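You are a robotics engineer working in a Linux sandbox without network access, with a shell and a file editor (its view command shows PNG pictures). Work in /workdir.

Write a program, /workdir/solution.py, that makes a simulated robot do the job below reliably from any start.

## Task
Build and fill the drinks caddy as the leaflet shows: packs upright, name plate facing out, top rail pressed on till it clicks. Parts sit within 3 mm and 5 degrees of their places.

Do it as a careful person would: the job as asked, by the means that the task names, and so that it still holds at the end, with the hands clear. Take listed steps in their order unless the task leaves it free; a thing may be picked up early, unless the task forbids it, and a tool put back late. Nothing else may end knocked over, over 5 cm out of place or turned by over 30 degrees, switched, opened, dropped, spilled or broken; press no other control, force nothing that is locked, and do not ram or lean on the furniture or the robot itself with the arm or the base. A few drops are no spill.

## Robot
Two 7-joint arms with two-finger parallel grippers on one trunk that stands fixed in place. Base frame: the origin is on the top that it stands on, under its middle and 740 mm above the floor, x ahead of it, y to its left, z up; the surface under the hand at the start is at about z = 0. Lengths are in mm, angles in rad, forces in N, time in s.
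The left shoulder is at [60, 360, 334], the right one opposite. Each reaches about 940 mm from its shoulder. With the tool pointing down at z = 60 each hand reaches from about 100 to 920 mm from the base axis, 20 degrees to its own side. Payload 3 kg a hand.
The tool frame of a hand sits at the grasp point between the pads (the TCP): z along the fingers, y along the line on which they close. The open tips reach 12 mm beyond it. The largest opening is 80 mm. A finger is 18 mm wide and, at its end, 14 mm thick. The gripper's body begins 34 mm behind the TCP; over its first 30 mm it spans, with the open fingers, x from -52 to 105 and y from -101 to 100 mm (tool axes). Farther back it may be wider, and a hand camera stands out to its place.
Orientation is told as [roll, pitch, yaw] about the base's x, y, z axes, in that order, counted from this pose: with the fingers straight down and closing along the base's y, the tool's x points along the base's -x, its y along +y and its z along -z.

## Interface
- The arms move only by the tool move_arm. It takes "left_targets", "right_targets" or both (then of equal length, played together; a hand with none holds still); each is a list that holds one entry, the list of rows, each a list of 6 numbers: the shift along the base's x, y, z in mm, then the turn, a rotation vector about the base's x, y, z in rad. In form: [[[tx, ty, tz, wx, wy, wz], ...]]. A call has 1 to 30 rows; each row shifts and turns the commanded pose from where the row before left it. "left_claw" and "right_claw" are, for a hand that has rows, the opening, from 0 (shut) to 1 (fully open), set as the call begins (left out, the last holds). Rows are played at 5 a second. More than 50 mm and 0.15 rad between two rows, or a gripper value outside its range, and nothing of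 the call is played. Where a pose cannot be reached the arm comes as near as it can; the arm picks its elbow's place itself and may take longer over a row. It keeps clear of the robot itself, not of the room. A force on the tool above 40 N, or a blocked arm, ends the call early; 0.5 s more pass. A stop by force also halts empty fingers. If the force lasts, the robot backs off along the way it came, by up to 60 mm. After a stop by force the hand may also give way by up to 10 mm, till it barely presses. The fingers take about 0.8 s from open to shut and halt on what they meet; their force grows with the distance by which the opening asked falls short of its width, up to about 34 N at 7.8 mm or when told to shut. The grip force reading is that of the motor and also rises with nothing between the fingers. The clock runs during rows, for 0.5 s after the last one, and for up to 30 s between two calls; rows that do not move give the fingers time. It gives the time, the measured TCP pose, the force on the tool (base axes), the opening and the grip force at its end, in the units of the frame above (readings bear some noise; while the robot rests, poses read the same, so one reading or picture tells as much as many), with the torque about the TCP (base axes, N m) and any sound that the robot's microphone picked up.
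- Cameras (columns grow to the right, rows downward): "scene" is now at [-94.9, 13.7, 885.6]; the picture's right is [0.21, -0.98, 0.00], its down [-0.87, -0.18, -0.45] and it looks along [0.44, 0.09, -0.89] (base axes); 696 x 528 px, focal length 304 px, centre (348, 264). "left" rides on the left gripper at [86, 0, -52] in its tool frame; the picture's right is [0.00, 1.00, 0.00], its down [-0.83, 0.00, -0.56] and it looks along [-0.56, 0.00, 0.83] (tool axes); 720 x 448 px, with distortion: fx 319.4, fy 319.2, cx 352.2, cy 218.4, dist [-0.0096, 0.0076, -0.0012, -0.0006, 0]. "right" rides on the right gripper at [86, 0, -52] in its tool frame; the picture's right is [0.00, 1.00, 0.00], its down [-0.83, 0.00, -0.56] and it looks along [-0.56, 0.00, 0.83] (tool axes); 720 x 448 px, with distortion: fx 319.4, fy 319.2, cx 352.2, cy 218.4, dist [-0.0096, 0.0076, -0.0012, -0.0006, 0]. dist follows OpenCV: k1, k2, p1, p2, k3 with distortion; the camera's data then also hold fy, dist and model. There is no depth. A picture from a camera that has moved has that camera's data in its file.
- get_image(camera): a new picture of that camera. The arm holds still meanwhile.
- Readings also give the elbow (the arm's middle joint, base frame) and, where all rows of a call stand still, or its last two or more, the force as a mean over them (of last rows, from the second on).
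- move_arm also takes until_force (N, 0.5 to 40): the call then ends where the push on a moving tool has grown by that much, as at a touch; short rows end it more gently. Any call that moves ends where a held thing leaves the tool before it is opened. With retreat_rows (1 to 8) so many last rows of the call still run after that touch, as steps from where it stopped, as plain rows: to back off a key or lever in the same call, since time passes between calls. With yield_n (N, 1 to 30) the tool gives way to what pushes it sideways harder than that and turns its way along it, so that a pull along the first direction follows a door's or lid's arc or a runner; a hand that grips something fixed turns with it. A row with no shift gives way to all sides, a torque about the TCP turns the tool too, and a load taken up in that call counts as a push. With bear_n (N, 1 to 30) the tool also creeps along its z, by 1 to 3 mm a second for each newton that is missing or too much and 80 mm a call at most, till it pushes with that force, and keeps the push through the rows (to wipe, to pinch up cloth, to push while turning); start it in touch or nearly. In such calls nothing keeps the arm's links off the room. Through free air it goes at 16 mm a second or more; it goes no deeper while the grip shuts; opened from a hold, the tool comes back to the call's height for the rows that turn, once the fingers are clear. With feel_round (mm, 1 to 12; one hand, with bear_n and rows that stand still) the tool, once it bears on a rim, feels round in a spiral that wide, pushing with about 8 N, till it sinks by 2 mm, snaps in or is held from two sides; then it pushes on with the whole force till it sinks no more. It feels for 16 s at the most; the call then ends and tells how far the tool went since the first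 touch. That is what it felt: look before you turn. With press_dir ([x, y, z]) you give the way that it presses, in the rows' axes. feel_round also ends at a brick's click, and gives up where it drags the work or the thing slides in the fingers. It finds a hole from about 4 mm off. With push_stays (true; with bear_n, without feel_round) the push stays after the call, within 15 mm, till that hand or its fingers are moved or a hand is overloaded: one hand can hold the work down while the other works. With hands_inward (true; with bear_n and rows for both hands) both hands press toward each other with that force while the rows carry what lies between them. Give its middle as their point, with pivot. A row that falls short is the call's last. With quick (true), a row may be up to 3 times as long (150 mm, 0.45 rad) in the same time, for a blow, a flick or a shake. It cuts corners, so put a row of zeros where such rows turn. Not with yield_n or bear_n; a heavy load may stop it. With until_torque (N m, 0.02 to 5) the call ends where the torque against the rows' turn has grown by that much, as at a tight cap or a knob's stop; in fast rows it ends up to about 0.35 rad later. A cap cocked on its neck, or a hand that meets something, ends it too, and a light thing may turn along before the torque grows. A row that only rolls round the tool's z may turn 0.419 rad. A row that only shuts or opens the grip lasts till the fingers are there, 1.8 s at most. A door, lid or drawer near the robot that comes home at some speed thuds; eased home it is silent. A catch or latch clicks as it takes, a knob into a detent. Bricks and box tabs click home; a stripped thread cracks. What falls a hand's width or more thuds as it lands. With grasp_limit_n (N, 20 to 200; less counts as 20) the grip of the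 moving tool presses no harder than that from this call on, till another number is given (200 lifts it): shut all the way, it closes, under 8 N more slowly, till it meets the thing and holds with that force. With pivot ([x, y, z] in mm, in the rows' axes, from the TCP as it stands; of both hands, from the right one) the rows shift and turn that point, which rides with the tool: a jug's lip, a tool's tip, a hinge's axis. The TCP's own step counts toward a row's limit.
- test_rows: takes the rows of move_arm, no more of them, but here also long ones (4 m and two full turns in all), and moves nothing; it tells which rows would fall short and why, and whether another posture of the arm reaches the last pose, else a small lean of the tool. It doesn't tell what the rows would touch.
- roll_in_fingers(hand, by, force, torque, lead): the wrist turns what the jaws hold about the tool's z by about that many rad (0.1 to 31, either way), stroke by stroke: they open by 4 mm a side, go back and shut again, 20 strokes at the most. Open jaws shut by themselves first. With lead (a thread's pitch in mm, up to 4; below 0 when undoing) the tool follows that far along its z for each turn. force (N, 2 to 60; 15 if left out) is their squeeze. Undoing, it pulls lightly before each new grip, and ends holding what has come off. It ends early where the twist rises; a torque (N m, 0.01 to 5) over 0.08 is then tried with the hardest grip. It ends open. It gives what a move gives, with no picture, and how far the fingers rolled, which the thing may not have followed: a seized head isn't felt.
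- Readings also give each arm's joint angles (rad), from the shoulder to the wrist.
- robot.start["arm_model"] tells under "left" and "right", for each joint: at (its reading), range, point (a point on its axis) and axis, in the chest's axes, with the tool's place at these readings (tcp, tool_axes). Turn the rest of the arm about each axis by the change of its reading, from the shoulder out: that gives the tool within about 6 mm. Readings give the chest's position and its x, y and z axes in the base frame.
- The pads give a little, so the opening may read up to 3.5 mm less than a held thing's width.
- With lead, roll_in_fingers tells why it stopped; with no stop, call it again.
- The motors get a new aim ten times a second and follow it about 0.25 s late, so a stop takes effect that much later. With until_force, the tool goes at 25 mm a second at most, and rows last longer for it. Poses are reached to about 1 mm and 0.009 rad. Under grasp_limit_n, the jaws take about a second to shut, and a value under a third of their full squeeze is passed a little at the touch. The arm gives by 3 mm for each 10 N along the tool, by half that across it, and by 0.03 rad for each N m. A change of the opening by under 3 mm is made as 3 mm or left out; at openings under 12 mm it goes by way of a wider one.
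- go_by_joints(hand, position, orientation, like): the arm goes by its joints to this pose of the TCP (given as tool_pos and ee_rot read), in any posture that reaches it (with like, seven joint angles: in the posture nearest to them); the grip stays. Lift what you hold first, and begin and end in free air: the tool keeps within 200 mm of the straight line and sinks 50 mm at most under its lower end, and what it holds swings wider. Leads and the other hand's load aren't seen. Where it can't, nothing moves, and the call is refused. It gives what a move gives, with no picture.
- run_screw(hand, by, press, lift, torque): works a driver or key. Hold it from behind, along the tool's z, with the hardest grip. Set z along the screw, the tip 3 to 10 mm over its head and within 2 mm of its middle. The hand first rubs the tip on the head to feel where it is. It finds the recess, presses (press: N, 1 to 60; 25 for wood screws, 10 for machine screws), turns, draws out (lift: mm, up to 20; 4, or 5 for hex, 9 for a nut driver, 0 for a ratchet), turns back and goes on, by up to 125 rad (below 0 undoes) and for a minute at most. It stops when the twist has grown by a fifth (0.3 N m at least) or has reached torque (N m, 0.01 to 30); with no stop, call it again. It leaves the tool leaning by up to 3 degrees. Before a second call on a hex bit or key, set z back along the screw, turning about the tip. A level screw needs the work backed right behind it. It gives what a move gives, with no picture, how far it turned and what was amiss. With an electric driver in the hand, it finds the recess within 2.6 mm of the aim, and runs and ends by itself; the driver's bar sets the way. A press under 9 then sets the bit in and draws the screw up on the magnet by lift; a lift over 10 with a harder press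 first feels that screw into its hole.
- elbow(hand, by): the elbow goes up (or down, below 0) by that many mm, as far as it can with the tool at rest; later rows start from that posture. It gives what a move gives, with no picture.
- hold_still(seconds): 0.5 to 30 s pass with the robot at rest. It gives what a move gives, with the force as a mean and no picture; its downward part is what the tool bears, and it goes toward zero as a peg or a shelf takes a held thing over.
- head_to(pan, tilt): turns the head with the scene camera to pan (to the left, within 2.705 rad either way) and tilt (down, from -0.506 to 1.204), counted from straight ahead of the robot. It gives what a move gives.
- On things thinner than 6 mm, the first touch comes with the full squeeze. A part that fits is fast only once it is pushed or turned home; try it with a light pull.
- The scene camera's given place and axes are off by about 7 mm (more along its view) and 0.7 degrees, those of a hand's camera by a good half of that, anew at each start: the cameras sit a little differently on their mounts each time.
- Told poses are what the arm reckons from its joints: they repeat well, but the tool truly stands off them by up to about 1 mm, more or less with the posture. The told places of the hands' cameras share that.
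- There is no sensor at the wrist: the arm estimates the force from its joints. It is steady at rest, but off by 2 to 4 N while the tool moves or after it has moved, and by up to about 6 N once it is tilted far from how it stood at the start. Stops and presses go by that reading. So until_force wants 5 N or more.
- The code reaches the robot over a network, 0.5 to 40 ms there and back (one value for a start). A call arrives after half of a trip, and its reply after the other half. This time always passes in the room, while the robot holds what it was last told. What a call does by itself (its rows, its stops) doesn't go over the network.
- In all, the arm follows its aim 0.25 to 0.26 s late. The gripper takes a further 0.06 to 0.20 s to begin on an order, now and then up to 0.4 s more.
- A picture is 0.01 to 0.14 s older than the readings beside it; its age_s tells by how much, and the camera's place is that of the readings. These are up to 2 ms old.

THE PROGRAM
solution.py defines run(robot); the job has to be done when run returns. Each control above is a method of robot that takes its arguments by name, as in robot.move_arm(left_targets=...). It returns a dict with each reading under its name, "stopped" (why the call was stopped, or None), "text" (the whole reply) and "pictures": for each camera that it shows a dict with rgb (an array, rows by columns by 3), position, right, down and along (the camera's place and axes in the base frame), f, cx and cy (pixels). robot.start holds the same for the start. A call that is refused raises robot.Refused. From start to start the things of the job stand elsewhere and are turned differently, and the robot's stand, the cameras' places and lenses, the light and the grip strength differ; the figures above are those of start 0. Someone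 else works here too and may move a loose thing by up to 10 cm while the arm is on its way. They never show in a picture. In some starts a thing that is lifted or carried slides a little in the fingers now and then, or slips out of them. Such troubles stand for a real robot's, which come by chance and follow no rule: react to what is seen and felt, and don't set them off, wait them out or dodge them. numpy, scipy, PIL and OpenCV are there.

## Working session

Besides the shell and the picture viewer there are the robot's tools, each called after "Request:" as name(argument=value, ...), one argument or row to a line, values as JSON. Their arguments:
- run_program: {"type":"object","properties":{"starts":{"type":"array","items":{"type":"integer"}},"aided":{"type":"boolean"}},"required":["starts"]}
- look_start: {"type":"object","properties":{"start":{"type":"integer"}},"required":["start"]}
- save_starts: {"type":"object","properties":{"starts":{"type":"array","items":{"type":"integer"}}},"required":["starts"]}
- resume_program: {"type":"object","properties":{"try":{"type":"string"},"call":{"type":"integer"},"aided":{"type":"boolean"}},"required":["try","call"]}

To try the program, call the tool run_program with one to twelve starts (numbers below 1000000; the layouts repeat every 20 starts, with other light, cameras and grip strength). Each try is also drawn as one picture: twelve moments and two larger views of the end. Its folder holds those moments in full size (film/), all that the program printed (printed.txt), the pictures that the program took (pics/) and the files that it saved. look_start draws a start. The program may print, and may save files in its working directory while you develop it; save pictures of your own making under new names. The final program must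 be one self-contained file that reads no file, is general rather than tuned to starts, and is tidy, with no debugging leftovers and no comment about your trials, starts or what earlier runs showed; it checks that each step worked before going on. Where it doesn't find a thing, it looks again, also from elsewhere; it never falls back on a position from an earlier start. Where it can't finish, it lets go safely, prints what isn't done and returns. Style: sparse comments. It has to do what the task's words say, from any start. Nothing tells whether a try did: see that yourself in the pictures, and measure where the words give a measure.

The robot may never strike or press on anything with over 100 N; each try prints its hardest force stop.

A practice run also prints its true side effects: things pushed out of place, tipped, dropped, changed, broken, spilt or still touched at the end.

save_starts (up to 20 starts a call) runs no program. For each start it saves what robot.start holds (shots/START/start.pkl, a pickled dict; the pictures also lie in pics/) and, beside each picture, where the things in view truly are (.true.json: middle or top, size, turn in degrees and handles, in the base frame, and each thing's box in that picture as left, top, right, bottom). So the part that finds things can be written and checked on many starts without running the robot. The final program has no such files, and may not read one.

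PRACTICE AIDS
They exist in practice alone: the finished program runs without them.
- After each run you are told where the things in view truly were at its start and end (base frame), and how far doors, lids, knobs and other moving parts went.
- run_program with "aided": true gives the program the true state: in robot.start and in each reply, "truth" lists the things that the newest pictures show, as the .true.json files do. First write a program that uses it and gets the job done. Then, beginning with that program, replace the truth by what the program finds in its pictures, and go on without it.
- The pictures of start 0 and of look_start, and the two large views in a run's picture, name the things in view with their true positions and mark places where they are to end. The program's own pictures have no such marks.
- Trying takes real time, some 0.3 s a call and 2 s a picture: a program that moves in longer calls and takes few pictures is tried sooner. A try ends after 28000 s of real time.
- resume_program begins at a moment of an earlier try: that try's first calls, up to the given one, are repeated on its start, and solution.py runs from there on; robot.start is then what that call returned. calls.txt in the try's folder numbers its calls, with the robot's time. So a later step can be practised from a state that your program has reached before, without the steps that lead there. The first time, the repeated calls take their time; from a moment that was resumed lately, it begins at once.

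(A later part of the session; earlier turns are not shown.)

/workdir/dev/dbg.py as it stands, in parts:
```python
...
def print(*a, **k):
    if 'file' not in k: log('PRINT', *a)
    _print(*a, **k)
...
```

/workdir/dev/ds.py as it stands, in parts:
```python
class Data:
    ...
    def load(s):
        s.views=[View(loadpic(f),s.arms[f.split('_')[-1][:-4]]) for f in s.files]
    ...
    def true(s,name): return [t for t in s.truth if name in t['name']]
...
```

```bash
cd /workdir && cat src/g_scene.py src/h_handling.py
```

```text
# ---------------------------------------------------------------- knowing where things are

# For each hand: where its camera looks (point, distance, yaw, tilt), and what it seeks in which part of the table.
LOOKS = {"left": (((400, 520, 0), 370, 0, 0.6), ((340, 480, 30), 290, 1.0, 0.45), ((380, 200, 0), 400, -0.6, 0.6),
                  ((300, 140, 0), 370, -1.0, 0.45)),
         "right": (((450, -400, 0), 400, 0, 0.6), ((420, -330, 20), 320, 1.6, 0.1), ((380, -170, 20), 320, 3.0, 0.1),
                   ((450, -120, 0), 400, 0, 0.6), ((400, -130, 20), 300, 0, 0.1), ((400, -100, 20), 320, -1.2, 0.1),
                   ((330, 60, 0), 400, 0.6, 0.6))}
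KIT = {"left": (("long side", SIDE, 2), ("middle wall", MIDDLE, 1), ("top rail", RAIL, 1)),
       "right": (("divider", DIVIDER, 5), ("pack", PACK, 8), ("name plate", PLATE, 1))}
ZONES = {"left": ((150, 520), (250, 660)), "right": ((180, 620), (-520, 150)), "base": ((150, 420), (-30, 330))}
SEEN = 0.5


class Scene(Cell):
    def __init__(self, robot):
        super().__init__(robot)
        self.base, self.leaflet = Thing("base", BASE, None), Thing("leaflet", LEAFLET, None)
        self.overviews = {}

    def screens(self, *apart):
        held = {arm.held: (Shape(arm.held.shape.boxes + GROW * 2), arm.T @ inv(arm.grasp))
                for arm in self.arms.values() if arm.held}
        return [held.get(thing, (thing.shape, thing.T)) for thing in self.things if thing not in apart and not thing.lost]

    def looks_of(self, thing):
        """The shape to know a thing by: the base counts with its walls and dividers once all walls stand."""
        parts = [(part.shape, part.home) for part in self.things if part.home is not None and part.shape is not PACK]
        return built_shape(parts) if thing is self.base and MIDDLE in dict(parts) else thing.shape

    def loose(self, shape=None):
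        return [thing for thing in self.things if thing.home is None and thing not in (self.base, self.leaflet)
                and shape in (None, thing.shape)]

    def move_base(self, T):
        self.base.T = T
        for thing in self.things:
            if thing.home is not None:
                thing.T = T @ thing.home

    def look_round(self, arm, at, count, distance=240):
        poses = [arm.viewpoint(at, distance, yaw, tilt) for yaw in np.arange(12) * PI / 6 for tilt in (0.7, 0.35, 0)]
        return [self.view(arm, T) for T in self.varied(arm, poses, count)]

    def survey(self):
        for arm in self.arms.values():
            known = list(self.things)
            for swing in (0, 0.35, -0.35):
                self.things = list(known)
                try:
                    self.take_stock(arm, swing)
                    break
                except Trouble as trouble:
                    print("Looking again:", trouble)
            else:
                raise Trouble("not all parts were found")
        self.outlines = self.trays()

    def take_stock(self, arm, swing):
        poses = [arm.viewpoint(at, distance, yaw + swing, tilt) for at, distance, yaw, tilt in LOOKS[arm.side]]
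        views = [self.view(arm, T) for T in poses if self.usable(arm, [T], 10, 10)]
        self.find_base(arm, views)
        self.overviews[arm.side] = views
        if len(self.overviews) == 2:
            self.find_leaflet(sum(self.overviews.values(), []))
        for name, shape, count in KIT[arm.side]:
            if shape is PACK:
                self.things += self.find_packs(views, ZONES[arm.side], list(TINTS))
                continue
            found = search(views, shape, ZONES[arm.side], count + 1, (TRAY_TOP,), RESTS[:1], self.screens())
            if len(found) < count or found[count - 1][0] < 0.6:
                raise Trouble("a %s is missing" % name)
            self.things += [Thing(name, shape, T) for _, T in found[:count]]

    def find_base(self, arm, views):
        """Finds the base, and from it how this hand's camera sits."""
        def merit(T):
            return sum(sorted(support([view], BASE, snap([view], BASE, T, (16, 16, 12, 0, 0, 0.04))) for view in views)[-2:])

        base = self.base
        base.T = max(candidates(views, BASE, 0, ZONES["base"], 6, step=2.5) + [base.T] * (base in self.things), key=merit)
        close = self.look_round(arm, base.middle, 5)
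        calibrate(arm, views + close, base)
        base.T = max((base.T, base.T @ ABOUT_FACE), key=lambda T: support(close, SLOT, T))
        if len(close) < 3 or support(close, BASE, base.T) < 0.6:
            raise Trouble("the base is not clear to see")
        arm.doubt = 0
        if base not in self.things:
            self.things.append(base)

    def find_leaflet(self, views):
        found = [fit(views, LEAFLET, snap(views, LEAFLET, leaning(LEAFLET_X, y), (14, 25, 3, 0, 0, 0.05)),
                     (8, 8, 2, 0.005, 0.01, 0.03)) for y in range(10, 330, 40)]
        self.leaflet.T = max(found, key=lambda T: support(views, LEAFLET, T))
        if support(views, LEAFLET, self.leaflet.T) < SEEN:
            raise Trouble("the leaflet is not clear to see")
        self.things.append(self.leaflet)

    def find_packs(self, views, region, flavours, floors=(0, TRAY_TOP)):
        screens = self.screens()
        found = search(views, PACK, region, len(flavours) + 4, floors, RESTS, screens)
        found = [(score, T) for score, T in found if score > SEEN]
        others = [screens + [(PACK, U) for score, U in found if U is not T and score > 0.6] for _, T in found]
        tints = [tint_of(views, T, hiding) for (_, T), hiding in zip(found, others)]
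        cost = np.array([[(norm(tint - TINTS[flavour]) / 0.3) ** 2 + (0.8 - score) * 4
                          for tint, (score, _) in zip(tints, found)] for flavour in flavours])
        rows, columns = linear_sum_assignment(cost)
        if len(rows) < len(flavours) or cost[rows, columns].max() > 1.3:
            raise Trouble("a pack is missing")
        packs = []
        for flavour, k in zip(flavours, columns):
            T = found[k][1] if found[k][1][2, 2] > -0.7 else found[k][1] @ HEAD_DOWN
            wrong_way = uprightness(views, T, others[k]) < (-0.5 if T[2, 2] > 0.7 else 0)
            packs.append(Thing(flavour, PACK, T @ HEAD_DOWN if wrong_way else T))
        return packs

    def spot(self, views, thing, reach=5.0):
        """Corrects the pose of a resting thing from new pictures; tells whether they show it there."""
        shape, screens = self.looks_of(thing), self.screens(thing)
        turn = 1.6 / np.max(shape.hi - shape.lo)
        T = snap(views, shape, thing.T, (reach, reach, 1.5, 0, 0, reach * turn), screens) if reach else thing.T
        sigmas = RESTING if reach else np.array([0.7, 0.7, 0.5, 0.002, 0.002, turn])
        T = fit(views, shape, T, sigmas, screens, prior=thing.T)
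        if support(views, shape, T, screens) < SEEN:
            return False
        if thing is self.base:
            self.move_base(flat(*T[:3, 3], yaw_of(T)))
        else:
            thing.T = T
        return True

    def find_lost(self):
        for thing in self.things:
            if thing.lost:
                self.find_again(thing)

    def find_again(self, thing):
        """Seeks a thing that is no longer where it was, near there first."""
        thing.lost, at = True, thing.middle * (1, 1, 0)
        busy = [arm for arm in self.arms.values() if arm.held]
        arm = busy[0] if busy else self.arms["left" if at[1] > 220 else "right"]
        for distance, reach in ((300, 150), (400, 300)):
            views = self.look_round(arm, at, 4, distance)
            region = [around(at[0], reach), around(at[1], reach)]
            try:
                self.seek(views, thing, region)
                thing.lost = False
                return
            except Trouble as trouble:
                print("Looking again:", trouble)
        raise Trouble("the %s is not to be found" % thing.name)

    def seek(self, views, thing, region):
        if thing.shape is PACK:
            thing.T = self.find_packs(views, region, [thing.name], (0, TRAY_TOP, BASE_TOP))[0].T
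            return
        if thing is self.base:
            scored = []
            for T in candidates(views, BASE, 0, region, 4, step=2):
                for turned in (T, T @ ABOUT_FACE):
                    self.move_base(turned)
                    if self.spot(views, thing, 8):
                        scored.append((sum(support(views, shape, thing.T, self.screens()) for shape in (BASE, SLOT)), thing.T))
            if not scored:
                raise Trouble("the base is missing")
            self.move_base(max(scored, key=lambda item: item[0])[1])
            return
        found = search(views, thing.shape, region, 3, (0, TRAY_TOP, BASE_TOP), RESTS[:2], self.screens())
        if not found or found[0][0] < 0.6:
            raise Trouble("the %s is missing" % thing.name)
        thing.T = found[0][1]

    def face_plate(self, plate):
        """Turns the name plate's axes so that its printed face is the one toward -y."""
        arm, marks = self.arms["left" if plate.middle[1] > 220 else "right"], {}
        for side in sorted((-1, 1), key=lambda side: side * plate.T[0, 1]):
            out = side * plate.T[:3, 1]
            yaw = np.arctan2(-out[1], -out[0])
            poses = [arm.viewpoint(plate.middle, distance, yaw + swing, tilt)
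                     for distance in (220, 270) for swing in (0, -0.4, 0.4) for tilt in (0, 0.12)]
            for T in self.usable(arm, poses, 15)[:2]:
                views = [self.view(arm, T)]
                if not self.spot(views, plate):
                    plate.lost = True
                    raise Trouble("it is no longer there")
                mark = lettering(views, plate.T, side, self.screens(plate))
                if mark is not None:
                    marks[side] = mark
                    break
            if marks.get(side, 0) > 0.03:
                break
        if not marks:
            raise Trouble("neither of its faces can be seen")
        side = max(marks, key=marks.get)
        if (side if len(marks) == 2 or marks[side] > 0.018 else -side) > 0:
            plate.T = plate.T @ ABOUT_FACE

    def trays(self):
        """The two trays, placed by the parts that stand in their racks."""
        trays = []
        for racked, ahead in ((self.loose(MIDDLE), -35), (self.loose(DIVIDER) + self.loose(PLATE), 60)):
            yaw = np.median([yaw_of(thing.T) % PI for thing in racked]) - PI / 2
            local = np.median([thing.T[:3, 3] @ rot(EZ * yaw) for thing in racked], 0)
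            trays.append(Thing("tray", TRAY, flat(0, 0, 0, yaw) @ flat(local[0] + ahead, local[1], 0)))
        return trays

    def bare_spots(self):
        """Points of the table beside the right tray, within easy reach, that have nothing round them."""
        tray = self.outlines[1].T
        spots = [apply(tray, (x, y, 0)) for x in range(30, 340, 50) for y in range(-410, 20, 55)]
        easy = self.arms["right"].postures([pose(spot + 78 * EZ, DOWN) for spot in spots])[1] < 1
        room, obstacles = box((-40, 40), (-40, 40), (3, 90))[None], self.obstacles(floor=False)
        return [spot for spot, ok in zip(spots, easy) if ok and separation(solids(room, pose(spot)), obstacles) > 5]


# ---------------------------------------------------------------- taking and setting down

# Where along a standing part the pads may go, and how far below its top.
GRIPS = {PLATE: ((0, -20, 20), (7,)), SIDE: ((-28, 28, -84, 84), (8, 5)), MIDDLE: ((-28, 28, -56, 56, -104, 104), (10,)),
         DIVIDER: ((-ROW_Y, ROW_Y), (8,)), RAIL: ((0, -25, 25), (7.5,)), PACK: ((0,), (8, 3))}
LYING_GRIPS = ((-28, -14, 0, 14, 28), (11, 6, 2))
TILTS = (0, -0.2, 0.2, -0.38, 0.38, -0.6, 0.6, -0.8, 0.8)
OPEN_BY, LET_GO_BY, HOVER = 12.0, 3.0, 40.0

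Grip = namedtuple("Grip", "arm grasp width goal")


def upward(T):
    """The axis of a resting thing that points most nearly up, in its own axes."""
    k = np.abs(T[2, :3]).argmax()
    return np.eye(3)[k] * np.sign(T[2, k])


def grasps(thing):
    """Tool poses in the thing's axes that take it from above, each with the width between the pads and a penalty."""
    shape, up = thing.shape, upward(thing.T)
    middle, size = (shape.lo + shape.hi) / 2, shape.hi - shape.lo
    top = middle + up * ((shape.edges[:, :3] - middle) @ up).max()
    offsets, depths = GRIPS[shape] if up[2] else LYING_GRIPS
    for across in np.eye(3)[(up == 0) & (size < 60)]:
        frame = pose(top, np.c_[np.cross(across, up), across, up])
        for x, depth, yaw, tilt in itertools.product(offsets, depths, (0, PI), TILTS):
            penalty = (x / 60) ** 2 + 0.1 * max(8 - depth, 0) + abs(across[0] * up[2])
            yield frame @ pose((x, 0, -depth), pointing(yaw, tilt)), size @ across, penalty


class Handler(Scene):
    def grips(self, thing, goals, arms):
        """The grips that reach both the thing and one of the goals, the most comfortable first."""
        G, widths, penalties = (np.array(column) for column in zip(*grasps(thing)))
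        picks, obstacles = thing.T @ G, self.obstacles(self.loose(PACK))
        free = np.array([separation(hand(T, width + OPEN_BY), obstacles, 8) for T, width in zip(picks, widths)])
        found = []
        for arm in arms:
            def effort(poses):
                raised = poses + np.outer((0, 0, 60, 0), (0, 0, 0, 1))
                return np.maximum(arm.postures(poses)[1], arm.postures(raised)[1]) + 2 * np.arccos(-poses[:, 2, 2].clip(-1, 1)) ** 2

            cost = effort(picks) + penalties + (8 - free) / 5 + 1.5 * (arm.side in self.parked)
            able = [k for k in np.argsort(cost) if cost[k] < 20 and free[k] > 2]
            pairs = [(k, goal) for k in able for goal in goals if (goal @ G[k])[2, 2] < -0.3][:3000]
            if pairs:
                total = cost[[k for k, _ in pairs]] + effort(np.array([goal @ G[k] for k, goal in pairs]))
                found += [(c, Grip(arm, G[k], widths[k], goal)) for c, (k, goal) in zip(total, pairs) if c < 30]
        return [grip for _, grip in sorted(found, key=lambda item: item[0])]

    def blockers(self, thing, grip, packs, fixed):
        """The loose packs that stand in the way of a grip, or None if something else does."""
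        taking, leaving = (hand([T @ grip.grasp, shifted(T @ grip.grasp, EZ * HOVER)], grip.width + by)
                           for T, by in ((thing.T, OPEN_BY), (grip.goal, LET_GO_BY)))
        load = solids(thing.shape.boxes, shifted(grip.goal, EZ * 20))
        if separation(taking, fixed) < 2 or separation(leaving, fixed) < 1:
            return None
        return [pack for pack, solid in packs if separation(np.vstack([taking, leaving, load]), solid) < 3.5]

    def choose(self, thing, goals):
        """The best grip that has the fewest packs in its way, and those packs."""
        others = [pack for pack in self.loose(PACK) if pack is not thing and not pack.lost]
        packs, fixed = [(pack, solids(PACK.boxes, pack.T)) for pack in others], self.obstacles([thing, *others])
        best = None, None
        for grip in self.grips(thing, goals, self.arms.values())[:400]:
            blocking = self.blockers(thing, grip, packs, fixed)
            if blocking is not None and (best[0] is None or len(blocking) < len(best[1])):
                best = grip, blocking
                if not blocking:
                    break
        return best

    def fetch(self, thing, goals, waiting=()):
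        """Takes the thing with a grip that suits one of goals(), after setting aside the packs in the way."""
        for _ in range(10):
            self.find_lost()
            grip, blocking = self.choose(thing, goals())
            movable = [pack for pack in blocking or () if pack not in waiting]
            if grip is None or blocking and not movable:
                return None
            if blocking:
                self.set_aside(movable[0], (*waiting, thing))
            elif self.take(thing, grip, goals):
                return grip
        raise Trouble("it could not be taken")

    def take(self, thing, grip, goals):
        arm, before = grip.arm, thing.T
        self.travel(arm, shifted(thing.T @ grip.grasp, EZ * HOVER), grip.width + OPEN_BY)
        thing.lost = not self.spot([arm.look()], thing)
        if thing.lost or norm(gap(before, thing.T)[:2]) > 4:
            return False
        target = thing.T @ grip.grasp
        if arm.follow([shifted(target, EZ * 20), *line(shifted(target, EZ * 20), target, 5)], until_force=10):
            self.withdraw(arm)
            return False
        arm.rows([STILL], 0)
        if not grip.width - 4.5 < arm.width < grip.width + 2 or arm.width < 0.3:
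            arm.rows([STILL], grip.width + OPEN_BY)
            self.withdraw(arm)
            return False
        arm.held, arm.grasp, arm.span, arm.opening = thing, grip.grasp, arm.width, grip.width
        if arm.follow(line(arm.aim, shifted(arm.aim, EZ * 12), 4) + [shifted(arm.aim, EZ * HOVER)]):
            raise Trouble("it is stuck")
        return True

    def withdraw(self, arm, opening=None):
        arm.shift(EZ * HOVER, 20, opening, rest=2)

    def let_go(self, arm, by):
        thing, arm.held = arm.held, None
        thing.T = arm.T @ inv(arm.grasp)
        arm.rows([STILL], arm.opening + by)
        self.withdraw(arm)

    def feel_grasp(self, arm, view):
        """Measures in a picture how the load sits between the fingers: as it did, unless it has clearly slid."""
        shape, axes = arm.held.shape, view.tool[:3, :3]
        start = view.tool @ inv(arm.grasp)
        firm = fit([view], shape, snap([view], shape, start, (1.2, 2, 0, 0, 0, 0), axes=axes),
                   (0.7, 1.5, 0.4, 0.003, 0.006, 0.01), prior=start, axes=axes)
        start = shifted(start, axes[:, 1] * (gap(start, firm)[:3] @ axes[:, 1]))
        slid = snap([view], shape, start, (10, 0.6, 12, 0, 0.25, 0), axes=axes)
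        slid = fit([view], shape, slid, (2, 1.5, 3, 0.003, 0.05, 0.01), prior=start, axes=axes, spreads=(2, 2, 1.3, 1, 1))
        score, T = max((support([view], shape, firm), firm), (support([view], shape, slid) - 0.1, slid), key=lambda item: item[0])
        if score > SEEN - 0.1:
            arm.grasp = inv(T) @ view.tool
        return score > SEEN - 0.1

    def set_aside(self, pack, waiting=()):
        """Moves a pack to a bare spot: upright if it can be turned so, else as it lies."""
        def goals(up):
            R = Rotation.align_vectors([EZ], [up])[0].as_matrix()
            rest = pose(-R @ (0, 0, 41) + EZ * (np.abs(up) @ PACK.hi * (1 if up[2] == 0 else 0.5)), R)
            return [flat(*spot, yaw) @ rest for spot in self.bare_spots() for yaw in np.arange(8) * PI / 4]

        for turned in (lambda: EZ, lambda: EY, lambda: upward(pack.T)):
            grip = self.fetch(pack, lambda: goals(turned()), waiting)
            if grip:
                return self.set_down(grip.arm, grip.goal)
        raise Trouble("the %s pack cannot be gripped" % pack.name)

    def set_down(self, arm, goal):
        thing = arm.held
        self.travel(arm, shifted(goal, EZ * 25) @ arm.grasp)
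        self.feel_grasp(arm, arm.look())
        above, below = (shifted(goal, EZ * z) @ arm.grasp for z in (5, -4))
        arm.follow(line(arm.aim, above, 5, 0.05) + line(above, below, 1.5), until_force=7)
        self.let_go(arm, 20)
        thing.T = pose(thing.T[:3, 3] * (1, 1, 0) + goal[2, 3] * EZ, goal[:3, :3])
        thing.lost = not self.spot([arm.look()], thing, 7)
```

```bash
cd /workdir && cat src/i_job.py dev/dbg.py dev/md.sh dev/mk.sh dev/r.sh dev/rv.py dev/ed.py dev/om.py dev/fake.py dev/dry.py
```

```text
# ---------------------------------------------------------------- the job

# How far above its place a part is when the pictures for aiming are taken.
AIMING_HEIGHTS = {PLATE: (130, 17), SIDE: (130, 17), MIDDLE: (130, 17), DIVIDER: (70,), PACK: (92,), RAIL: (48,)}
# The heights at which a part that goes straight down changes between creeping and moving freely.
STRAIGHT_IN = {DIVIDER: (50, 43, 26, 19, 4, -3), PACK: (51, 43, 4, -3), RAIL: (18, 10)}
GROOVE_DEPTH = BASE_TOP - GROOVE_FLOOR


def either_way(x, y, z, yaw=0.0):
    return [flat(x, y, z, yaw), flat(x, y, z, yaw + PI)]


class Job(Handler):
    def steps(self):
        """The leaflet's steps, each a list of jobs in free order: a name, a shape and the poses on the base that will do."""
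        def row(flavours, y):
            return [(name, PACK, either_way(x, y, BASE_TOP)) for name, x in zip(flavours, CELL_X)]

        return [[("name plate", PLATE, [flat(0, PLATE_Y, GROOVE_FLOOR)])],
                [("long side", SIDE, either_way(0, y, GROOVE_FLOOR)) for y in (-SIDE_Y, SIDE_Y)],
                [("middle wall", MIDDLE, either_way(0, 0, GROOVE_FLOOR))],
                [("divider", DIVIDER, either_way(x, 0, BASE_TOP, PI / 2)) for x in (0, -112, 112, -56, 56)],
                row(BACK_ROW, ROW_Y + 0.5), row(FRONT_ROW, -ROW_Y - 0.5),
                [("top rail", RAIL, either_way(0, 0, WALL_TOP))]]

    def goals(self, homes):
        return [self.base.T @ home for home in homes]

    def easiest(self, tasks):
        """The task, and the part for it, that has the least in its way."""
        best = np.inf, None, None
        for task in tasks:
            for thing in self.loose(task[1]):
                if thing.name == task[0]:
                    grip, blocking = self.choose(thing, self.goals(task[2]))
                    hindrance = len(blocking) if grip else 9
                    if hindrance == 0:
                        return task, thing
                    best = min(best, (hindrance, task, thing), key=lambda item: item[0])
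        return best[1:]

    def work(self):
        self.todo = self.steps()
        self.survey()
        while self.todo:
            task, thing = self.easiest(self.todo[0])
            self.install(thing, task[2])
            self.todo[0] = [other for other in self.todo[0] if other is not task]
            self.todo = [step for step in self.todo if step]

    def install(self, thing, homes):
        grip = None
        for attempt in range(6):
            try:
                if not grip or grip.arm.held is not thing:
                    grip = self.get(thing, homes)
                home = min(homes, key=lambda home: norm(gap(self.base.T @ home, grip.goal)[3:]))
                return self.insert(grip.arm, home, attempt)
            except Trouble as trouble:
                print("%s: %s" % (thing.name, trouble))
        raise Trouble("the %s would not go in" % thing.name)

    def get(self, thing, homes):
        if thing.shape is PLATE:
            self.find_lost()
            self.face_plate(thing)
        for _ in range(4):
            grip = self.fetch(thing, lambda: self.goals(homes))
            if grip:
                return grip
            if thing.shape is not PACK:
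                break
            self.set_aside(thing)
        raise Trouble("no grip suits it")

    def aim(self, arm, home):
        """Hovers over the place and measures base and load in the same picture."""
        heights = AIMING_HEIGHTS[arm.held.shape]
        for height in heights:
            target = shifted(self.base.T @ home, EZ * height) @ arm.grasp
            if height == heights[0]:
                self.travel(arm, target)
            elif arm.follow(line(arm.aim, target, 5, 0.03), rest=2, until_force=10):
                self.withdraw(arm)
                raise Trouble("something is in its way")
            view = arm.look()
            if not self.feel_grasp(arm, view):
                print("%s: not clear to see between the fingers" % arm.held.name)
            if not self.spot([view], self.base, 6 * (height == heights[0])):
                self.find_again(self.base)
                raise Trouble("the base has been moved")

    def align(self, arm, target, point, tolerance):
        """Brings a point of the load to where the target would put it. Tiny steps are not followed, so each overshoots."""
        for _ in range(2):
            turn = gap(arm.T, target)[5]
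            if abs(turn) > tolerance / 70:
                arm.rows([[0, 0, 0, 0, 0, turn + 0.02], STILL, [0, 0, 0, 0, 0, -0.02], STILL])
        for _ in range(5):
            error = (apply(target, point) - apply(arm.T, point)) * (1, 1, 0)
            if norm(error) < tolerance:
                break
            beyond = error * 2.5 / norm(error)
            arm.rows([[*(error + beyond), 0, 0, 0], STILL, [*-beyond, 0, 0, 0], STILL])

    def creep(self, arm, poses, force):
        """Goes on from where the tool is as the poses go on from the first, slowly where they lie close."""
        way = poses[:1] + [T for a, b in zip(poses, poses[1:]) for T in line(a, b, 5 if norm(gap(a, b)[:3]) > 14 else 1.8, 0.02)]
        return arm.rows([gap(a, b) for a, b in zip(way, way[1:])], until_force=force)

    def approach(self, arm, target, point, tolerance):
        if arm.follow(line(arm.aim, target, 5, 0.03), rest=1, until_force=10):
            self.withdraw(arm)
            raise Trouble("something is in its way")
        self.align(arm, target, apply(inv(arm.grasp), point), tolerance)

    def height(self, arm, goal, point=(0, 0, 0)):
        return apply(inv(goal) @ arm.T @ inv(arm.grasp), point)[2]

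    def tip_in(self, arm, goal):
        """Sets one end of a wall into its groove, pushes it to the groove's end and lowers the rest."""
        length = 2 * arm.held.shape.hi[0]
        lead = np.sign(arm.grasp[0, 3] + 30 * arm.grasp[0, 0])
        corner = EX * lead * length / 2

        def tipped(ahead, aside, z, rise):
            return goal @ pose(corner + (lead * ahead, aside, z), rot(EY * lead * rise / length)) @ pose(-corner) @ arm.grasp

        for aside in (0, 0.8, -0.8, 1.6, -1.6):
            self.approach(arm, tipped(-3, aside, GROOVE_DEPTH + 4, 11), corner, 0.35)
            self.creep(arm, [tipped(-3, aside, z, 11) for z in (GROOVE_DEPTH + 4, 4, -4)], 7)
            if self.height(arm, goal, corner) < GROOVE_DEPTH / 2:
                break
        else:
            return
        self.creep(arm, [tipped(ahead, 0, z, rise) for ahead, z, rise in
                         ((-3, 0, 11), (-2, 2.5, 11), (1.5, 2.5, 9), (2.2, 2.5, 6), (2.9, 2.5, 3), (3.2, 2, 0), (3.2, -4, 0))], 14)

    def insert(self, arm, home, attempt):
        thing, shape = arm.held, arm.held.shape
        self.aim(arm, home)
        goal = self.base.T @ home
        if shape in STRAIGHT_IN:
            way = [shifted(goal, EZ * z) @ arm.grasp for z in STRAIGHT_IN[shape]]
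            self.approach(arm, way[0], np.zeros(3), 0.8 if shape is PACK else 0.4)
            self.creep(arm, way, 12)
        else:
            self.tip_in(arm, goal)
        if shape is RAIL:
            self.press(arm, goal)
        high = self.height(arm, goal)
        if high > 3:
            arm.shift(EZ * (min(AIMING_HEIGHTS[shape][0], 70) - high), 10)
            raise Trouble("it stopped %.0f mm above its place" % high)
        self.let_go(arm, LET_GO_BY if shape is PACK else 6)
        self.check(arm, thing, home)

    def press(self, arm, goal):
        arm.shift(-EZ * (self.height(arm, goal) + 10), 1.2, until_force=35)

    def check(self, arm, thing, home):
        view = arm.look()
        thing.T = self.base.T @ home
        self.spot([view], self.base, 3)
        screens, goal = self.screens(thing), self.base.T @ home
        T = fit([view], thing.shape, snap([view], thing.shape, goal, (2.5, 2.5, 3, 0, 0, 0), screens),
                (2, 2, 3, 0.01, 0.01, 0.02), screens)
        if support([view], thing.shape, T, screens) < SEEN or norm(gap(T, goal)[:3]) > 3:
            thing.T = T
            thing.lost = support([view], thing.shape, T, screens) < SEEN
            raise Trouble("it does not sit in its place")
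        thing.home, thing.T = home, goal

    def finish(self):
        for arm in self.arms.values():
            if arm.side not in self.parked:
                self.park(arm)


def run(robot):
    job = Job(robot)
    try:
        job.work()
    except Trouble as trouble:
        print("Not finished:", trouble)
    job.finish()


# ======== debugging wrapper
import json, time, pickle, base64, zlib, traceback, io
np.set_printoptions(precision=2, suppress=True, linewidth=200)
class D:
    calls = 0; t = 0; pics = 0; truth = {}; t0 = time.time(); n = 0; depth = 0; stop_after = None; state = None; overlays = True
_log = open('log.txt', 'w')
def log(*a):
    print('[%d %.0fs r%.0f]' % (D.calls, D.t, time.time() - D.t0), *a, file=_log, flush=True)
def P(T): return np.r_[T[:3, 3], np.degrees(Rotation.from_matrix(T[:3, :3]).as_euler('xyz'))].round(1) if T is not None else None
def G(A, B):
    g = gap(A, B); return np.r_[g[:3], np.degrees(g[3:])].round(2)
_print = print
def print(*a, **k):
    if 'file' not in k: log('PRINT', *a)
    _print(*a, **k)
class Spy:
    def __init__(s, r): s._r = r; s.start = r.start; s.Refused = r.Refused
    def __getattr__(s, name):
        f = getattr(s._r, name)
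        def g(*a, **k):
            rep = f(*a, **k); D.calls += 1; D.t = rep.get('time_s', D.t)
            if name == 'get_image':
                D.pics += 1; tr = rep.get('truth')
                if tr: D.truth = tr if isinstance(tr, list) else tr['things']
            else:
                h = 'left' if 'left_targets' in k or k.get('hand') == 'left' else 'right'
                rows = k.get(h + '_targets', [[]])[0]
                extra = [l for l in rep['text'].split('\n') if not l.startswith(('left_', 'right_', 'time_s', 'chest', 'head pan', 'truth', 'stopped in', 'left joints', 'right joints'))]
                log('   ', name, h[0], len(rows), {a: (round(b, 2) if isinstance(b, float) else b) for a, b in k.items() if 'targets' not in a}, 'p', rep[h + '_tool_pos'], 'F', rep[h + '_force'], 'w', rep[h + '_width'], 'gf', rep[h + '_finger_force'], 'STOP %s' % rep['stopped'].replace('the force on the tool changed by as much as was asked', 'touch').split('; the commanded')[0][8:] if rep['stopped'] else '', ' | '.join(extra)[:300])
            return rep
        return g
def _draw(v, items, screens=()):
    sc = 1.5; im = (255 * (v.rgb / 255) ** 0.8).astype(np.uint8); im = cv2.resize(im, None, fx=sc, fy=sc, interpolation=cv2.INTER_CUBIC)
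    for shape, T in items:
        E = Edges(v, shape, T, 4, screens)
        if not E.count: continue
        off, r = E.match(1.5); ed = shape.outline(apply(inv(T), v.camera[:3, 3]))
        for k, o, rr in zip(E.index, off, r):
            uv = (v.project(apply(T, ed[k, :6].reshape(2, 3))) + .5) * sc - .5
            col = (0, 255, 0) if abs(o) < 0.7 and rr > .3 else (255, 255, 0) if abs(o) < 1.5 and rr > .3 else (255, 0, 0)
            m = uv.mean(0); uv = m + (uv - m) * 0.5
            cv2.line(im, tuple((uv[0] * 16).astype(int)), tuple((uv[1] * 16).astype(int)), col, 1, cv2.LINE_AA, 4)
    return np.ascontiguousarray(im[::-1, ::-1])
def overlay(tag, v, items, screens=()):
    if D.overlays: cv2.imwrite('o%03d_%s.jpg' % (getattr(v, 'pic', 0), tag.replace(' ', '')), _draw(v, items, screens)[..., ::-1], [1, 85])
def nearest(thing, T=None):
    T = thing.T if T is None else T
    if not D.truth: return ''
    c = apply(T, (thing.shape.lo + thing.shape.hi) / 2); t = min(D.truth, key=lambda t: norm(c - t['centre']))
    return 'truth %s %s d=%s yaw %s tilt %s' % (t['name'], t['centre'], (c - t['centre']).round(1), t.get('yaw'), t.get('tilt'))
SHAPES = {k: v for k, v in list(globals().items()) if isinstance(v, Shape)}
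class Pk(pickle.Pickler):
    def persistent_id(s, o):
        if isinstance(o, Spy): return 'robot'
        if isinstance(o, Shape):
            for k, v in SHAPES.items():
                if v is o: return k
        if isinstance(o, View): return 'view'
    def reducer_override(s, o):
        if isinstance(o, type) and globals().get(o.__name__) is o and o.__name__ in ('Job', 'Arm', 'Thing', 'Shape', 'Grip'): return eval, (o.__name__,)
        return NotImplemented
class Unpk(pickle.Unpickler):
    def persistent_load(s, k): return s.robot if k == 'robot' else None if k == 'view' else SHAPES[k]
    def find_class(s, m, n): return (lambda name: globals()[name]) if n == 'eval' else super().find_class(m, n)
def dump(o, name):
    b = io.BytesIO(); Pk(b).dump(o); open(name, 'wb').write(b.getvalue())
def wrapm(cls, name):
    def deco(f):
        if hasattr(cls, name):
            orig = getattr(cls, name); setattr(cls, name, lambda s, *a, **k: f(orig, s, *a, **k))
    return deco
_views = {}
@wrapm(Arm, 'look')
def _(o, s):
    v = o(s); v.pic = D.pics
    _views[v.pic] = dict(side=s.side, mount=s.mount, mount_error=s.mount_error, width=s.width, doubt=s.doubt, held=s.held and s.held.name, grasp=s.grasp, call=D.calls, truth=D.truth,
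        things=[(t.name, [k for k, x in SHAPES.items() if x is t.shape][0], t.T, t.home, t.lost) for t in D.job.things])
    return v
@wrapm(Job, 'spot')
def _(o, s, views, thing, *a, **k):
    before = thing.T; r = o(s, views, thing, *a, **k)
    log('spot', thing.name, 'pic', views[0].pic, r, 'sup %.2f' % support(views, s.looks_of(thing), thing.T, s.screens(thing)), P(thing.T), 'moved', G(before, thing.T), nearest(thing))
    overlay('spot_' + thing.name, views[0], [(s.looks_of(thing), thing.T)], s.screens(thing))
    return r
@wrapm(Job, 'feel_grasp')
def _(o, s, arm, view, *a, **k):
    before = arm.grasp; r = o(s, arm, view, *a, **k); T = view.tool @ inv(arm.grasp)
    log('grasp', arm.held.name, 'pic', view.pic, r, 'sup %.2f' % support([view], arm.held.shape, T), 'change in tool', G(inv(before), inv(arm.grasp)), 'at', P(T), nearest(arm.held, T))
    overlay('grasp_' + arm.held.name, view, [(arm.held.shape, T)])
    return r
@wrapm(Job, 'take')
def _(o, s, thing, grip, *a, **k):
    log('TAKE', thing.name, grip.arm.side, P(thing.T), 'grasp', P(grip.grasp), 'goal', P(grip.goal)); r = o(s, thing, grip, *a, **k); log('taken', r); return r
@wrapm(Job, 'let_go')
def _(o, s, arm, *a, **k):
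    if arm.held: log('let go', arm.held.name, 'on base', P(inv(s.base.T) @ arm.T @ inv(arm.grasp)))
    return o(s, arm, *a, **k)
@wrapm(Job, 'align')
def _(o, s, arm, target, *a, **k):
    log('align from', G(arm.T, target)); r = o(s, arm, target, *a, **k); log('align to', G(arm.T, target)); return r
@wrapm(Job, 'creep')
def _(o, s, arm, *a, **k):
    r = o(s, arm, *a, **k); log('crept to', P(inv(s.base.T) @ arm.T @ inv(arm.grasp))); return r
@wrapm(Job, 'check')
def _(o, s, arm, thing, home):
    try: o(s, arm, thing, home)
    finally: log('CHECKED', thing.name, thing.home is not None, nearest(thing))
@wrapm(Job, 'survey')
def _(o, s):
    o(s)
    for t in s.things: log('found', t.name, P(t.T))
    for a in s.arms.values(): log('mount', a.side, G(np.eye(4), a.mount_error))
@wrapm(Job, 'easiest')
def _(o, s, *a):
    D.n += 1; dump(s, 'state_%04d.pkl' % D.calls); dump(_views, 'views.pkl')
    if D.stop_after is not None and D.n > D.stop_after: raise Trouble('debug stop')
    r = o(s, *a); log('=== INSTALL', r[1].name); return r
@wrapm(Job, '__init__')
def _(o, s, robot):
    D.job = s
    if D.state:
        u = Unpk(io.BytesIO(zlib.decompress(base64.b64decode(D.state)))); u.robot = robot; old = u.load(); s.__dict__.update(old.__dict__)
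        s.survey = lambda: None; todo = s.todo; s.steps = lambda: todo
        type(s).survey = lambda s: None; type(s).steps = lambda s: todo; del s.survey, s.steps
    else: o(s, robot)
_run = run
def run(robot):
    try: _run(Spy(robot))
    except Exception:
        log(traceback.format_exc()); _print(traceback.format_exc()[-600:])
    dump(_views, 'views.pkl'); log('END')
#!/bin/bash
# md.sh [stop_after|None] [state.pkl] [extra.py]
cd /workdir
echo "D.stop_after = ${1:-None}" > /tmp/opt.py
if [ -n "$2" ] && [ "$2" != "-" ]; then python3 -c "
import base64,zlib,sys
print('D.state = %r' % base64.b64encode(zlib.compress(open('$2','rb').read())).decode())" >> /tmp/opt.py; fi
dev/mk.sh dev/dbg.py /tmp/opt.py $3
#!/bin/bash
cd /workdir; cat src/[a-y]_*.py "$@" > solution.py; python3 -m py_compile solution.py
#!/bin/bash
cd /workdir; cat src/[a-y]_*.py dev/dv.py "$@" > /tmp/_r$$.py; python3 /tmp/_r$$.py; rm /tmp/_r$$.py
import io
SHAPES={k:v for k,v in list(globals().items()) if isinstance(v,Shape)}
class Unpk(pickle.Unpickler):
    def persistent_load(s,k): return None if k in('robot','view') else SHAPES[k]
    def find_class(s,m,n): return (lambda name: globals()[name]) if n=='eval' else super().find_class(m,n)
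class Run:
    def __init__(s,d):
        s.d=d; s.V=Unpk(open(d+'/views.pkl','rb')).load(); s.files=[f for f in sorted(glob.glob(d+'/pics/*_[lr]*.png'),key=lambda f:int(os.path.basename(f).split('_')[0])) if '/000_' not in f]
    def view(s,k,late=False):
        v=s.V[k]; a=FakeArm.__new__(FakeArm); a.__dict__.update(v)
        if late:
            w=[x for x in s.V.values() if x['side']==v['side']][-1]; a.mount_error=w['mount_error']; a.doubt=0
        V=View(loadpic(s.files[k-1]),a); V.info=v; return V
    def things(s,k): return [(n,SHAPES[sh] if isinstance(sh,str) else sh,T,home,lost) for n,sh,T,home,lost in s.V[k]['things']]
    def truth(s,k,name): return [t for t in s.V[k]['truth'] if name in t['name']]
def P(T): return np.r_[T[:3, 3], np.degrees(Rotation.from_matrix(T[:3, :3]).as_euler('xyz'))].round(1)
def sub(f,a,b,cnt=1):
    f='/workdir/src/'+f; s=open(f).read(); assert a in s,(f,a); open(f,'w').write(s.replace(a,b,cnt))
def between(f,a,b,new):
    f='/workdir/src/'+f; s=open(f).read(); i=s.index(a); j=s.index(b,i+1) if b else len(s); open(f,'w').write(s[:i]+new+s[j:])
import sys,glob
from PIL import Image, ImageDraw
import argparse
a=argparse.ArgumentParser(); a.add_argument('dir'); a.add_argument('ids',nargs='*'); a.add_argument('-c',type=int,default=2); a.add_argument('-s',type=float,default=1); a.add_argument('-b',default=None)
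a=a.parse_args(); ims=[]
for i in a.ids:
    for f in sorted(glob.glob(f'{a.dir}/o{int(i):03d}_*.jpg')):
        im=Image.open(f)
        if a.b: im=im.crop(eval(a.b))
        im=im.resize((int(im.width*a.s),int(im.height*a.s)),Image.LANCZOS); ImageDraw.Draw(im).text((3,3),f.split('/')[-1],fill=(255,255,0)); ims.append(im)
w,h=ims[0].size; M=Image.new('RGB',(w*a.c,h*((len(ims)+a.c-1)//a.c)))
for i,im in enumerate(ims): M.paste(im,((i%a.c)*w,(i//a.c)*h))
M.save('v/m.png')
class FakeRobot:
    class Refused(Exception): pass
    def __init__(s,n):
        s.start=pickle.load(open(f'shots/{n}/start.pkl','rb')); s.state=dict(s.start); s.rows=0
        s.start['truth']=json.load(open(f'shots/{n}/pics/000_scene.true.json'))['things']
    def move_arm(s,**k):
        for h in ('left','right'):
            if h+'_targets' in k:
                T=pose(s.state[h+'_tool_pos'],Rotation.from_euler('xyz',s.state[h+'_ee_rot']).as_matrix()@DOWN)
                for r in k[h+'_targets'][0]:
                    assert norm(np.array(r[:3]))<=50 and norm(np.array(r[3:]))<=.15,r
                    T=nudged(T,np.array(r)); s.rows+=1
                s.state[h+'_tool_pos']=T[:3,3]; s.state[h+'_ee_rot']=Rotation.from_matrix(T[:3,:3]@DOWN).as_euler('xyz')
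        return s.state
    def get_image(s,camera): return s.start
class Dry(Job):
    def survey(s):
        n=s.n; T=json.load(open(f'shots/{n}/pics/000_scene.true.json'))['things']
        sh={'caddy':BASE,'long':SIDE,'thick':MIDDLE,'dark':DIVIDER,'name':PLATE}; nm={'long':'long side','thick':'middle wall','dark':'divider','name':'name plate'}
        for t in T:
            k=t['name'].split()[0]; c=t['centre']; yaw=np.radians(t['yaw'])
            if k=='caddy': s.base.T=flat(c[0],c[1],0,yaw); s.things.append(s.base)
            elif k in sh: s.things.append(Thing(nm[k],sh[k],flat(c[0],c[1],10,yaw+PI/2*(k=='dark'))))
            elif k in TINTS:
                if t['tilt']<10: R=rot(EZ*yaw)
                elif c[2]==23 and t['tilt']==90: R=rot(EZ*(yaw+PI/2*s.alt))@rot(EY*PI/2*s.flip)
                else: R=rot(EZ*yaw)@rot(EX*np.radians(t['tilt'])*(s.flip if t['tilt']>85 else 1))
                s.things.append(Thing(k,PACK,pose(c-R@(0,0,41),R)))
        m=s.loose(MIDDLE)[0]; s.things.append(Thing('top rail',RAIL,m.T@flat(0,70*np.sign(m.T[0,1]),0)))
        dy=-100*(n in (2,5,6,18)); s.leaflet.T=leaning(492,180+dy); s.things.append(s.leaflet); s.outlines=s.trays()
        for k,spots in (('chai',[(380,-89),(420,-100),(460,-20),(410,50),(520,-420)]),('malt',[(446,-17),(420,40),(500,-380),(450,-400)])):
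            if k not in [t.name for t in s.things]:
                for x,y in spots:
                    U=flat(x,y+dy,10,-PI/2)
                    if not overlaps(PACK,U,s.screens(),-1+1e-3): break
                s.things.append(Thing(k,PACK,U))
    def spot(s,*a): return True
    def feel_grasp(s,*a): return True
    def face_plate(s,*a): pass
    def press(s,arm,goal): arm.shift(-EZ*10)
    def check(s,arm,thing,home): thing.home,thing.T=home,s.base.T@home
    def take(s,thing,grip,goals):
        s.robot.w=grip.width; r=Job.take(s,thing,grip,goals)
        a,b=thing.T@grip.grasp,grip.goal@grip.grasp
        s.log.append('%s%s%s'%(thing.name[:3],'' if grip.arm.side=='right' else '/L','' if max(np.arccos(-a[2,2]*.99999),np.arccos(-b[2,2]*.99999))<.1 else '(%.1f,%.1f)'%(np.arccos(-a[2,2]*.99999),np.arccos(-b[2,2]*.99999)))+('x%d'%grip.grasp[0,3] if abs(grip.grasp[0,3])>30 else '')+('>' if grip.goal[2,3]<1 or grip.goal[2,2]<.9 else '')+'%d'%max(grip.arm.postures([a,b])[1]))
        return r
class FR(FakeRobot):
    def move_arm(s,**k):
        for h in ('left','right'):
            if h+'_claw' in k: s.state[h+'_width']=k[h+'_claw']*80 or s.w-1
        return FakeRobot.move_arm(s,**k)
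Arm.look=lambda s:None
for n in eval(os.environ.get('N','range(20)')):
    t0=time.time(); r=FR(n); j=Dry(r); j.n=n; j.log=[]; j.alt=0; j.flip=int(os.environ.get('F',1))
    try: j.work(); j.finish()
    except Trouble as e: print('FAIL',e)
    print(n,'rows',r.rows,'%.0fs'%(time.time()-t0),' '.join(j.log),flush=True)
```

```bash
cd /workdir && ls runs runs/009* | head -60; ls start0 start0/pics shots | head -60; ls runs/009_start30 | head -80
```

```text
runs:
002_start13
003_start0
004_start0
005_start0
006_start0
007_start101
007_start102
007_start103
007_start104
007_start105
007_start113
008_start22
008_start24
009_start28
009_start30
009_start42
009_start44
010_start0
010_start1

runs/009_start28:
calls.txt
film
film.png
log.txt
o022_spot_nameplate.jpg
o023_spot_berry.jpg
o024_grasp_berry.jpg
o025_spot_berry.jpg
o026_spot_nameplate.jpg
o027_grasp_nameplate.jpg
o027_spot_base.jpg
o028_grasp_nameplate.jpg
o028_spot_base.jpg
o029_grasp_nameplate.jpg
o029_spot_base.jpg
o030_grasp_nameplate.jpg
o030_spot_base.jpg
o031_grasp_nameplate.jpg
o031_spot_base.jpg
o032_grasp_nameplate.jpg
o032_spot_base.jpg
o033_grasp_nameplate.jpg
o033_spot_base.jpg
o034_grasp_nameplate.jpg
o034_spot_base.jpg
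o035_grasp_nameplate.jpg
o035_spot_base.jpg
o036_grasp_nameplate.jpg
o036_spot_base.jpg
o037_grasp_nameplate.jpg
o037_spot_base.jpg
o038_grasp_nameplate.jpg
o038_spot_base.jpg
pics
printed.txt
solution.py
state_0044.pkl
views.pkl
shots:
0
1
10
11
12
13
14
15
16
17
18
19
2
3
4
5
6
7
8
9

start0:
pics

start0/pics:
000_left.json
000_left.png
000_right.json
000_right.png
000_scene.json
000_scene.png
calls.txt
film
film.png
log.txt
o022_spot_nameplate.jpg
o023_spot_cocoa.jpg
o024_grasp_cocoa.jpg
o025_spot_cocoa.jpg
o026_spot_nameplate.jpg
o027_grasp_nameplate.jpg
o027_spot_base.jpg
o028_grasp_nameplate.jpg
o028_spot_base.jpg
o029_spot_base.jpg
pics
printed.txt
solution.py
state_0045.pkl
views.pkl
```

View /workdir/start0/pics/000_scene.png

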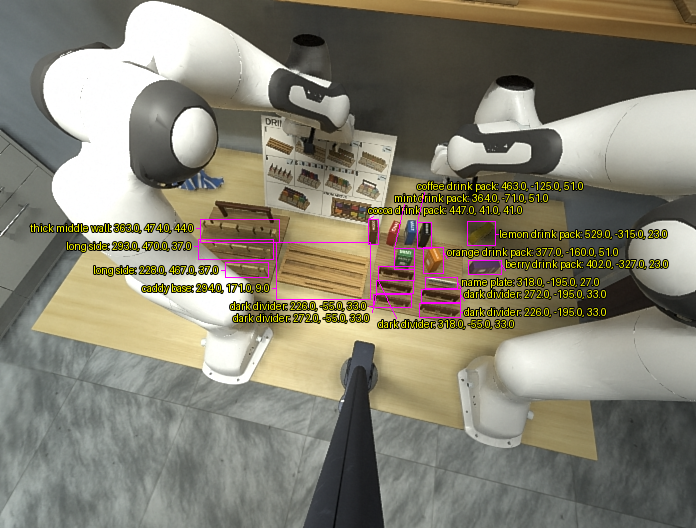

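```bash
cd /workdir && head -c 3500 runs/010_start0/printed.txt; echo; grep -h -i "reach\|short\|meet" runs/009_*/log.txt runs/008_*/log.txt | cut -c1-500 | head -12; python3 - <<'E'
import json
for n in range(20):
    T=json.load(open(f'shots/{n}/pics/000_scene.true.json'))['things']
    P=[t for t in T if 'pack' in t['name']]
    b=[t for t in T if 'base' in t['name']][0]
    print(n,'base',b['centre'][:2],b['yaw'],len(P),[(t['name'].split()[0],[int(c) for c in t['centre']],t['yaw'],t['tilt']) for t in P if t['tilt']>5])
E
```

```text
['stopped', 'text', 'every row is in reach', 'pictures']
186.91167831420898

[209 374s r861]     move_arm l 26 {} p [146.7, 240.9, 71.1] F [1.5, 0.9, 2.5] w 3.6 gf 37.5  left hand out of reach, approached as far as the arm can: row 6 (row 6: the arm would meet the robot's body; short by 25.0 mm and 0.087 rad)
    raise Trouble("the %s hand fell short" % arm.side)
<run_path>.Trouble: the left hand fell short
[95 220s r386]     move_arm r 30 {'right_claw': 0.23} p [259.8, 350.2, 109.7] F [3.6, 0.7, 1.0] w 18.0 gf 0.1  right hand out of reach, approached as far as the arm can: row 30 (row 30: the arm would meet the robot's body; short by 34.0 mm and 0.035 rad)
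[96 221s r387] PRINT long side: the right hand fell short
[97 223s r388] PRINT long side: the right hand fell short
[98 224s r390] PRINT long side: the right hand fell short
[99 225s r392] PRINT long side: the right hand fell short
[100 227s r393] PRINT long side: the right hand fell short
[101 228s r395] PRINT long side: the right hand fell short
    raise Trouble("the %s hand fell short" % arm.side)
<run_path>.Trouble: the right hand fell short
0 base [294.0, 171.0] -90.0 6 [('lemon', [529, -315, 23], 56.0, 90), ('berry', [402, -327, 23], 105.0, 90)]
1 base [289.0, 185.0] -89.0 6 [('orange', [543, -135, 23], 103.0, 90), ('lemon', [537, -243, 23], -2.0, 90)]
2 base [246.0, 75.0] -6.0 6 []
3 base [293.0, 180.0] -90.0 6 [('lemon', [450, -324, 13], 175.0, 90)]
4 base [329.0, 180.0] 130.0 6 []
5 base [232.0, 89.0] -157.0 6 [('orange', [529, -169, 15], 113.0, 89), ('lemon', [519, -387, 13], 75.0, 90)]
6 base [243.0, 84.0] 155.0 6 [('lemon', [524, -318, 13], -85.0, 90)]
7 base [242.0, 185.0] -87.0 6 [('lemon', [531, -266, 13], 70.0, 90), ('berry', [410, -318, 13], 179.0, 90), ('coffee', [529, -122, 23], 21.0, 90)]
8 base [258.0, 196.0] 178.0 6 [('coffee', [544, -143, 23], 0.0, 90)]
9 base [322.0, 213.0] -178.0 6 [('lemon', [533, -265, 13], 86.0, 90)]
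10 base [300.0, 208.0] -177.0 6 []
11 base [318.0, 184.0] -96.0 6 []
12 base [236.0, 184.0] -161.0 6 [('orange', [537, -61, 15], -67.0, 89), ('lemon', [448, -330, 23], 68.0, 90)]
13 base [293.0, 187.0] 6.0 6 [('orange', [271, 74, 22], 12.0, 77)]
14 base [298.0, 180.0] -88.0 6 []
15 base [293.0, 180.0] -90.0 6 []
16 base [274.0, 189.0] -165.0 7 [('lemon', [544, -210, 23], 117.0, 90)]
17 base [298.0, 159.0] 179.0 6 [('lemon', [501, -329, 13], -160.0, 90)]
18 base [258.0, 92.0] -31.0 6 [('lemon', [444, -437, 23], 75.0, 90), ('coffee', [531, -295, 13], 67.0, 90)]
19 base [305.0, 182.0] 83.0 6 [('lemon', [433, -331, 23], 86.0, 90)]
```

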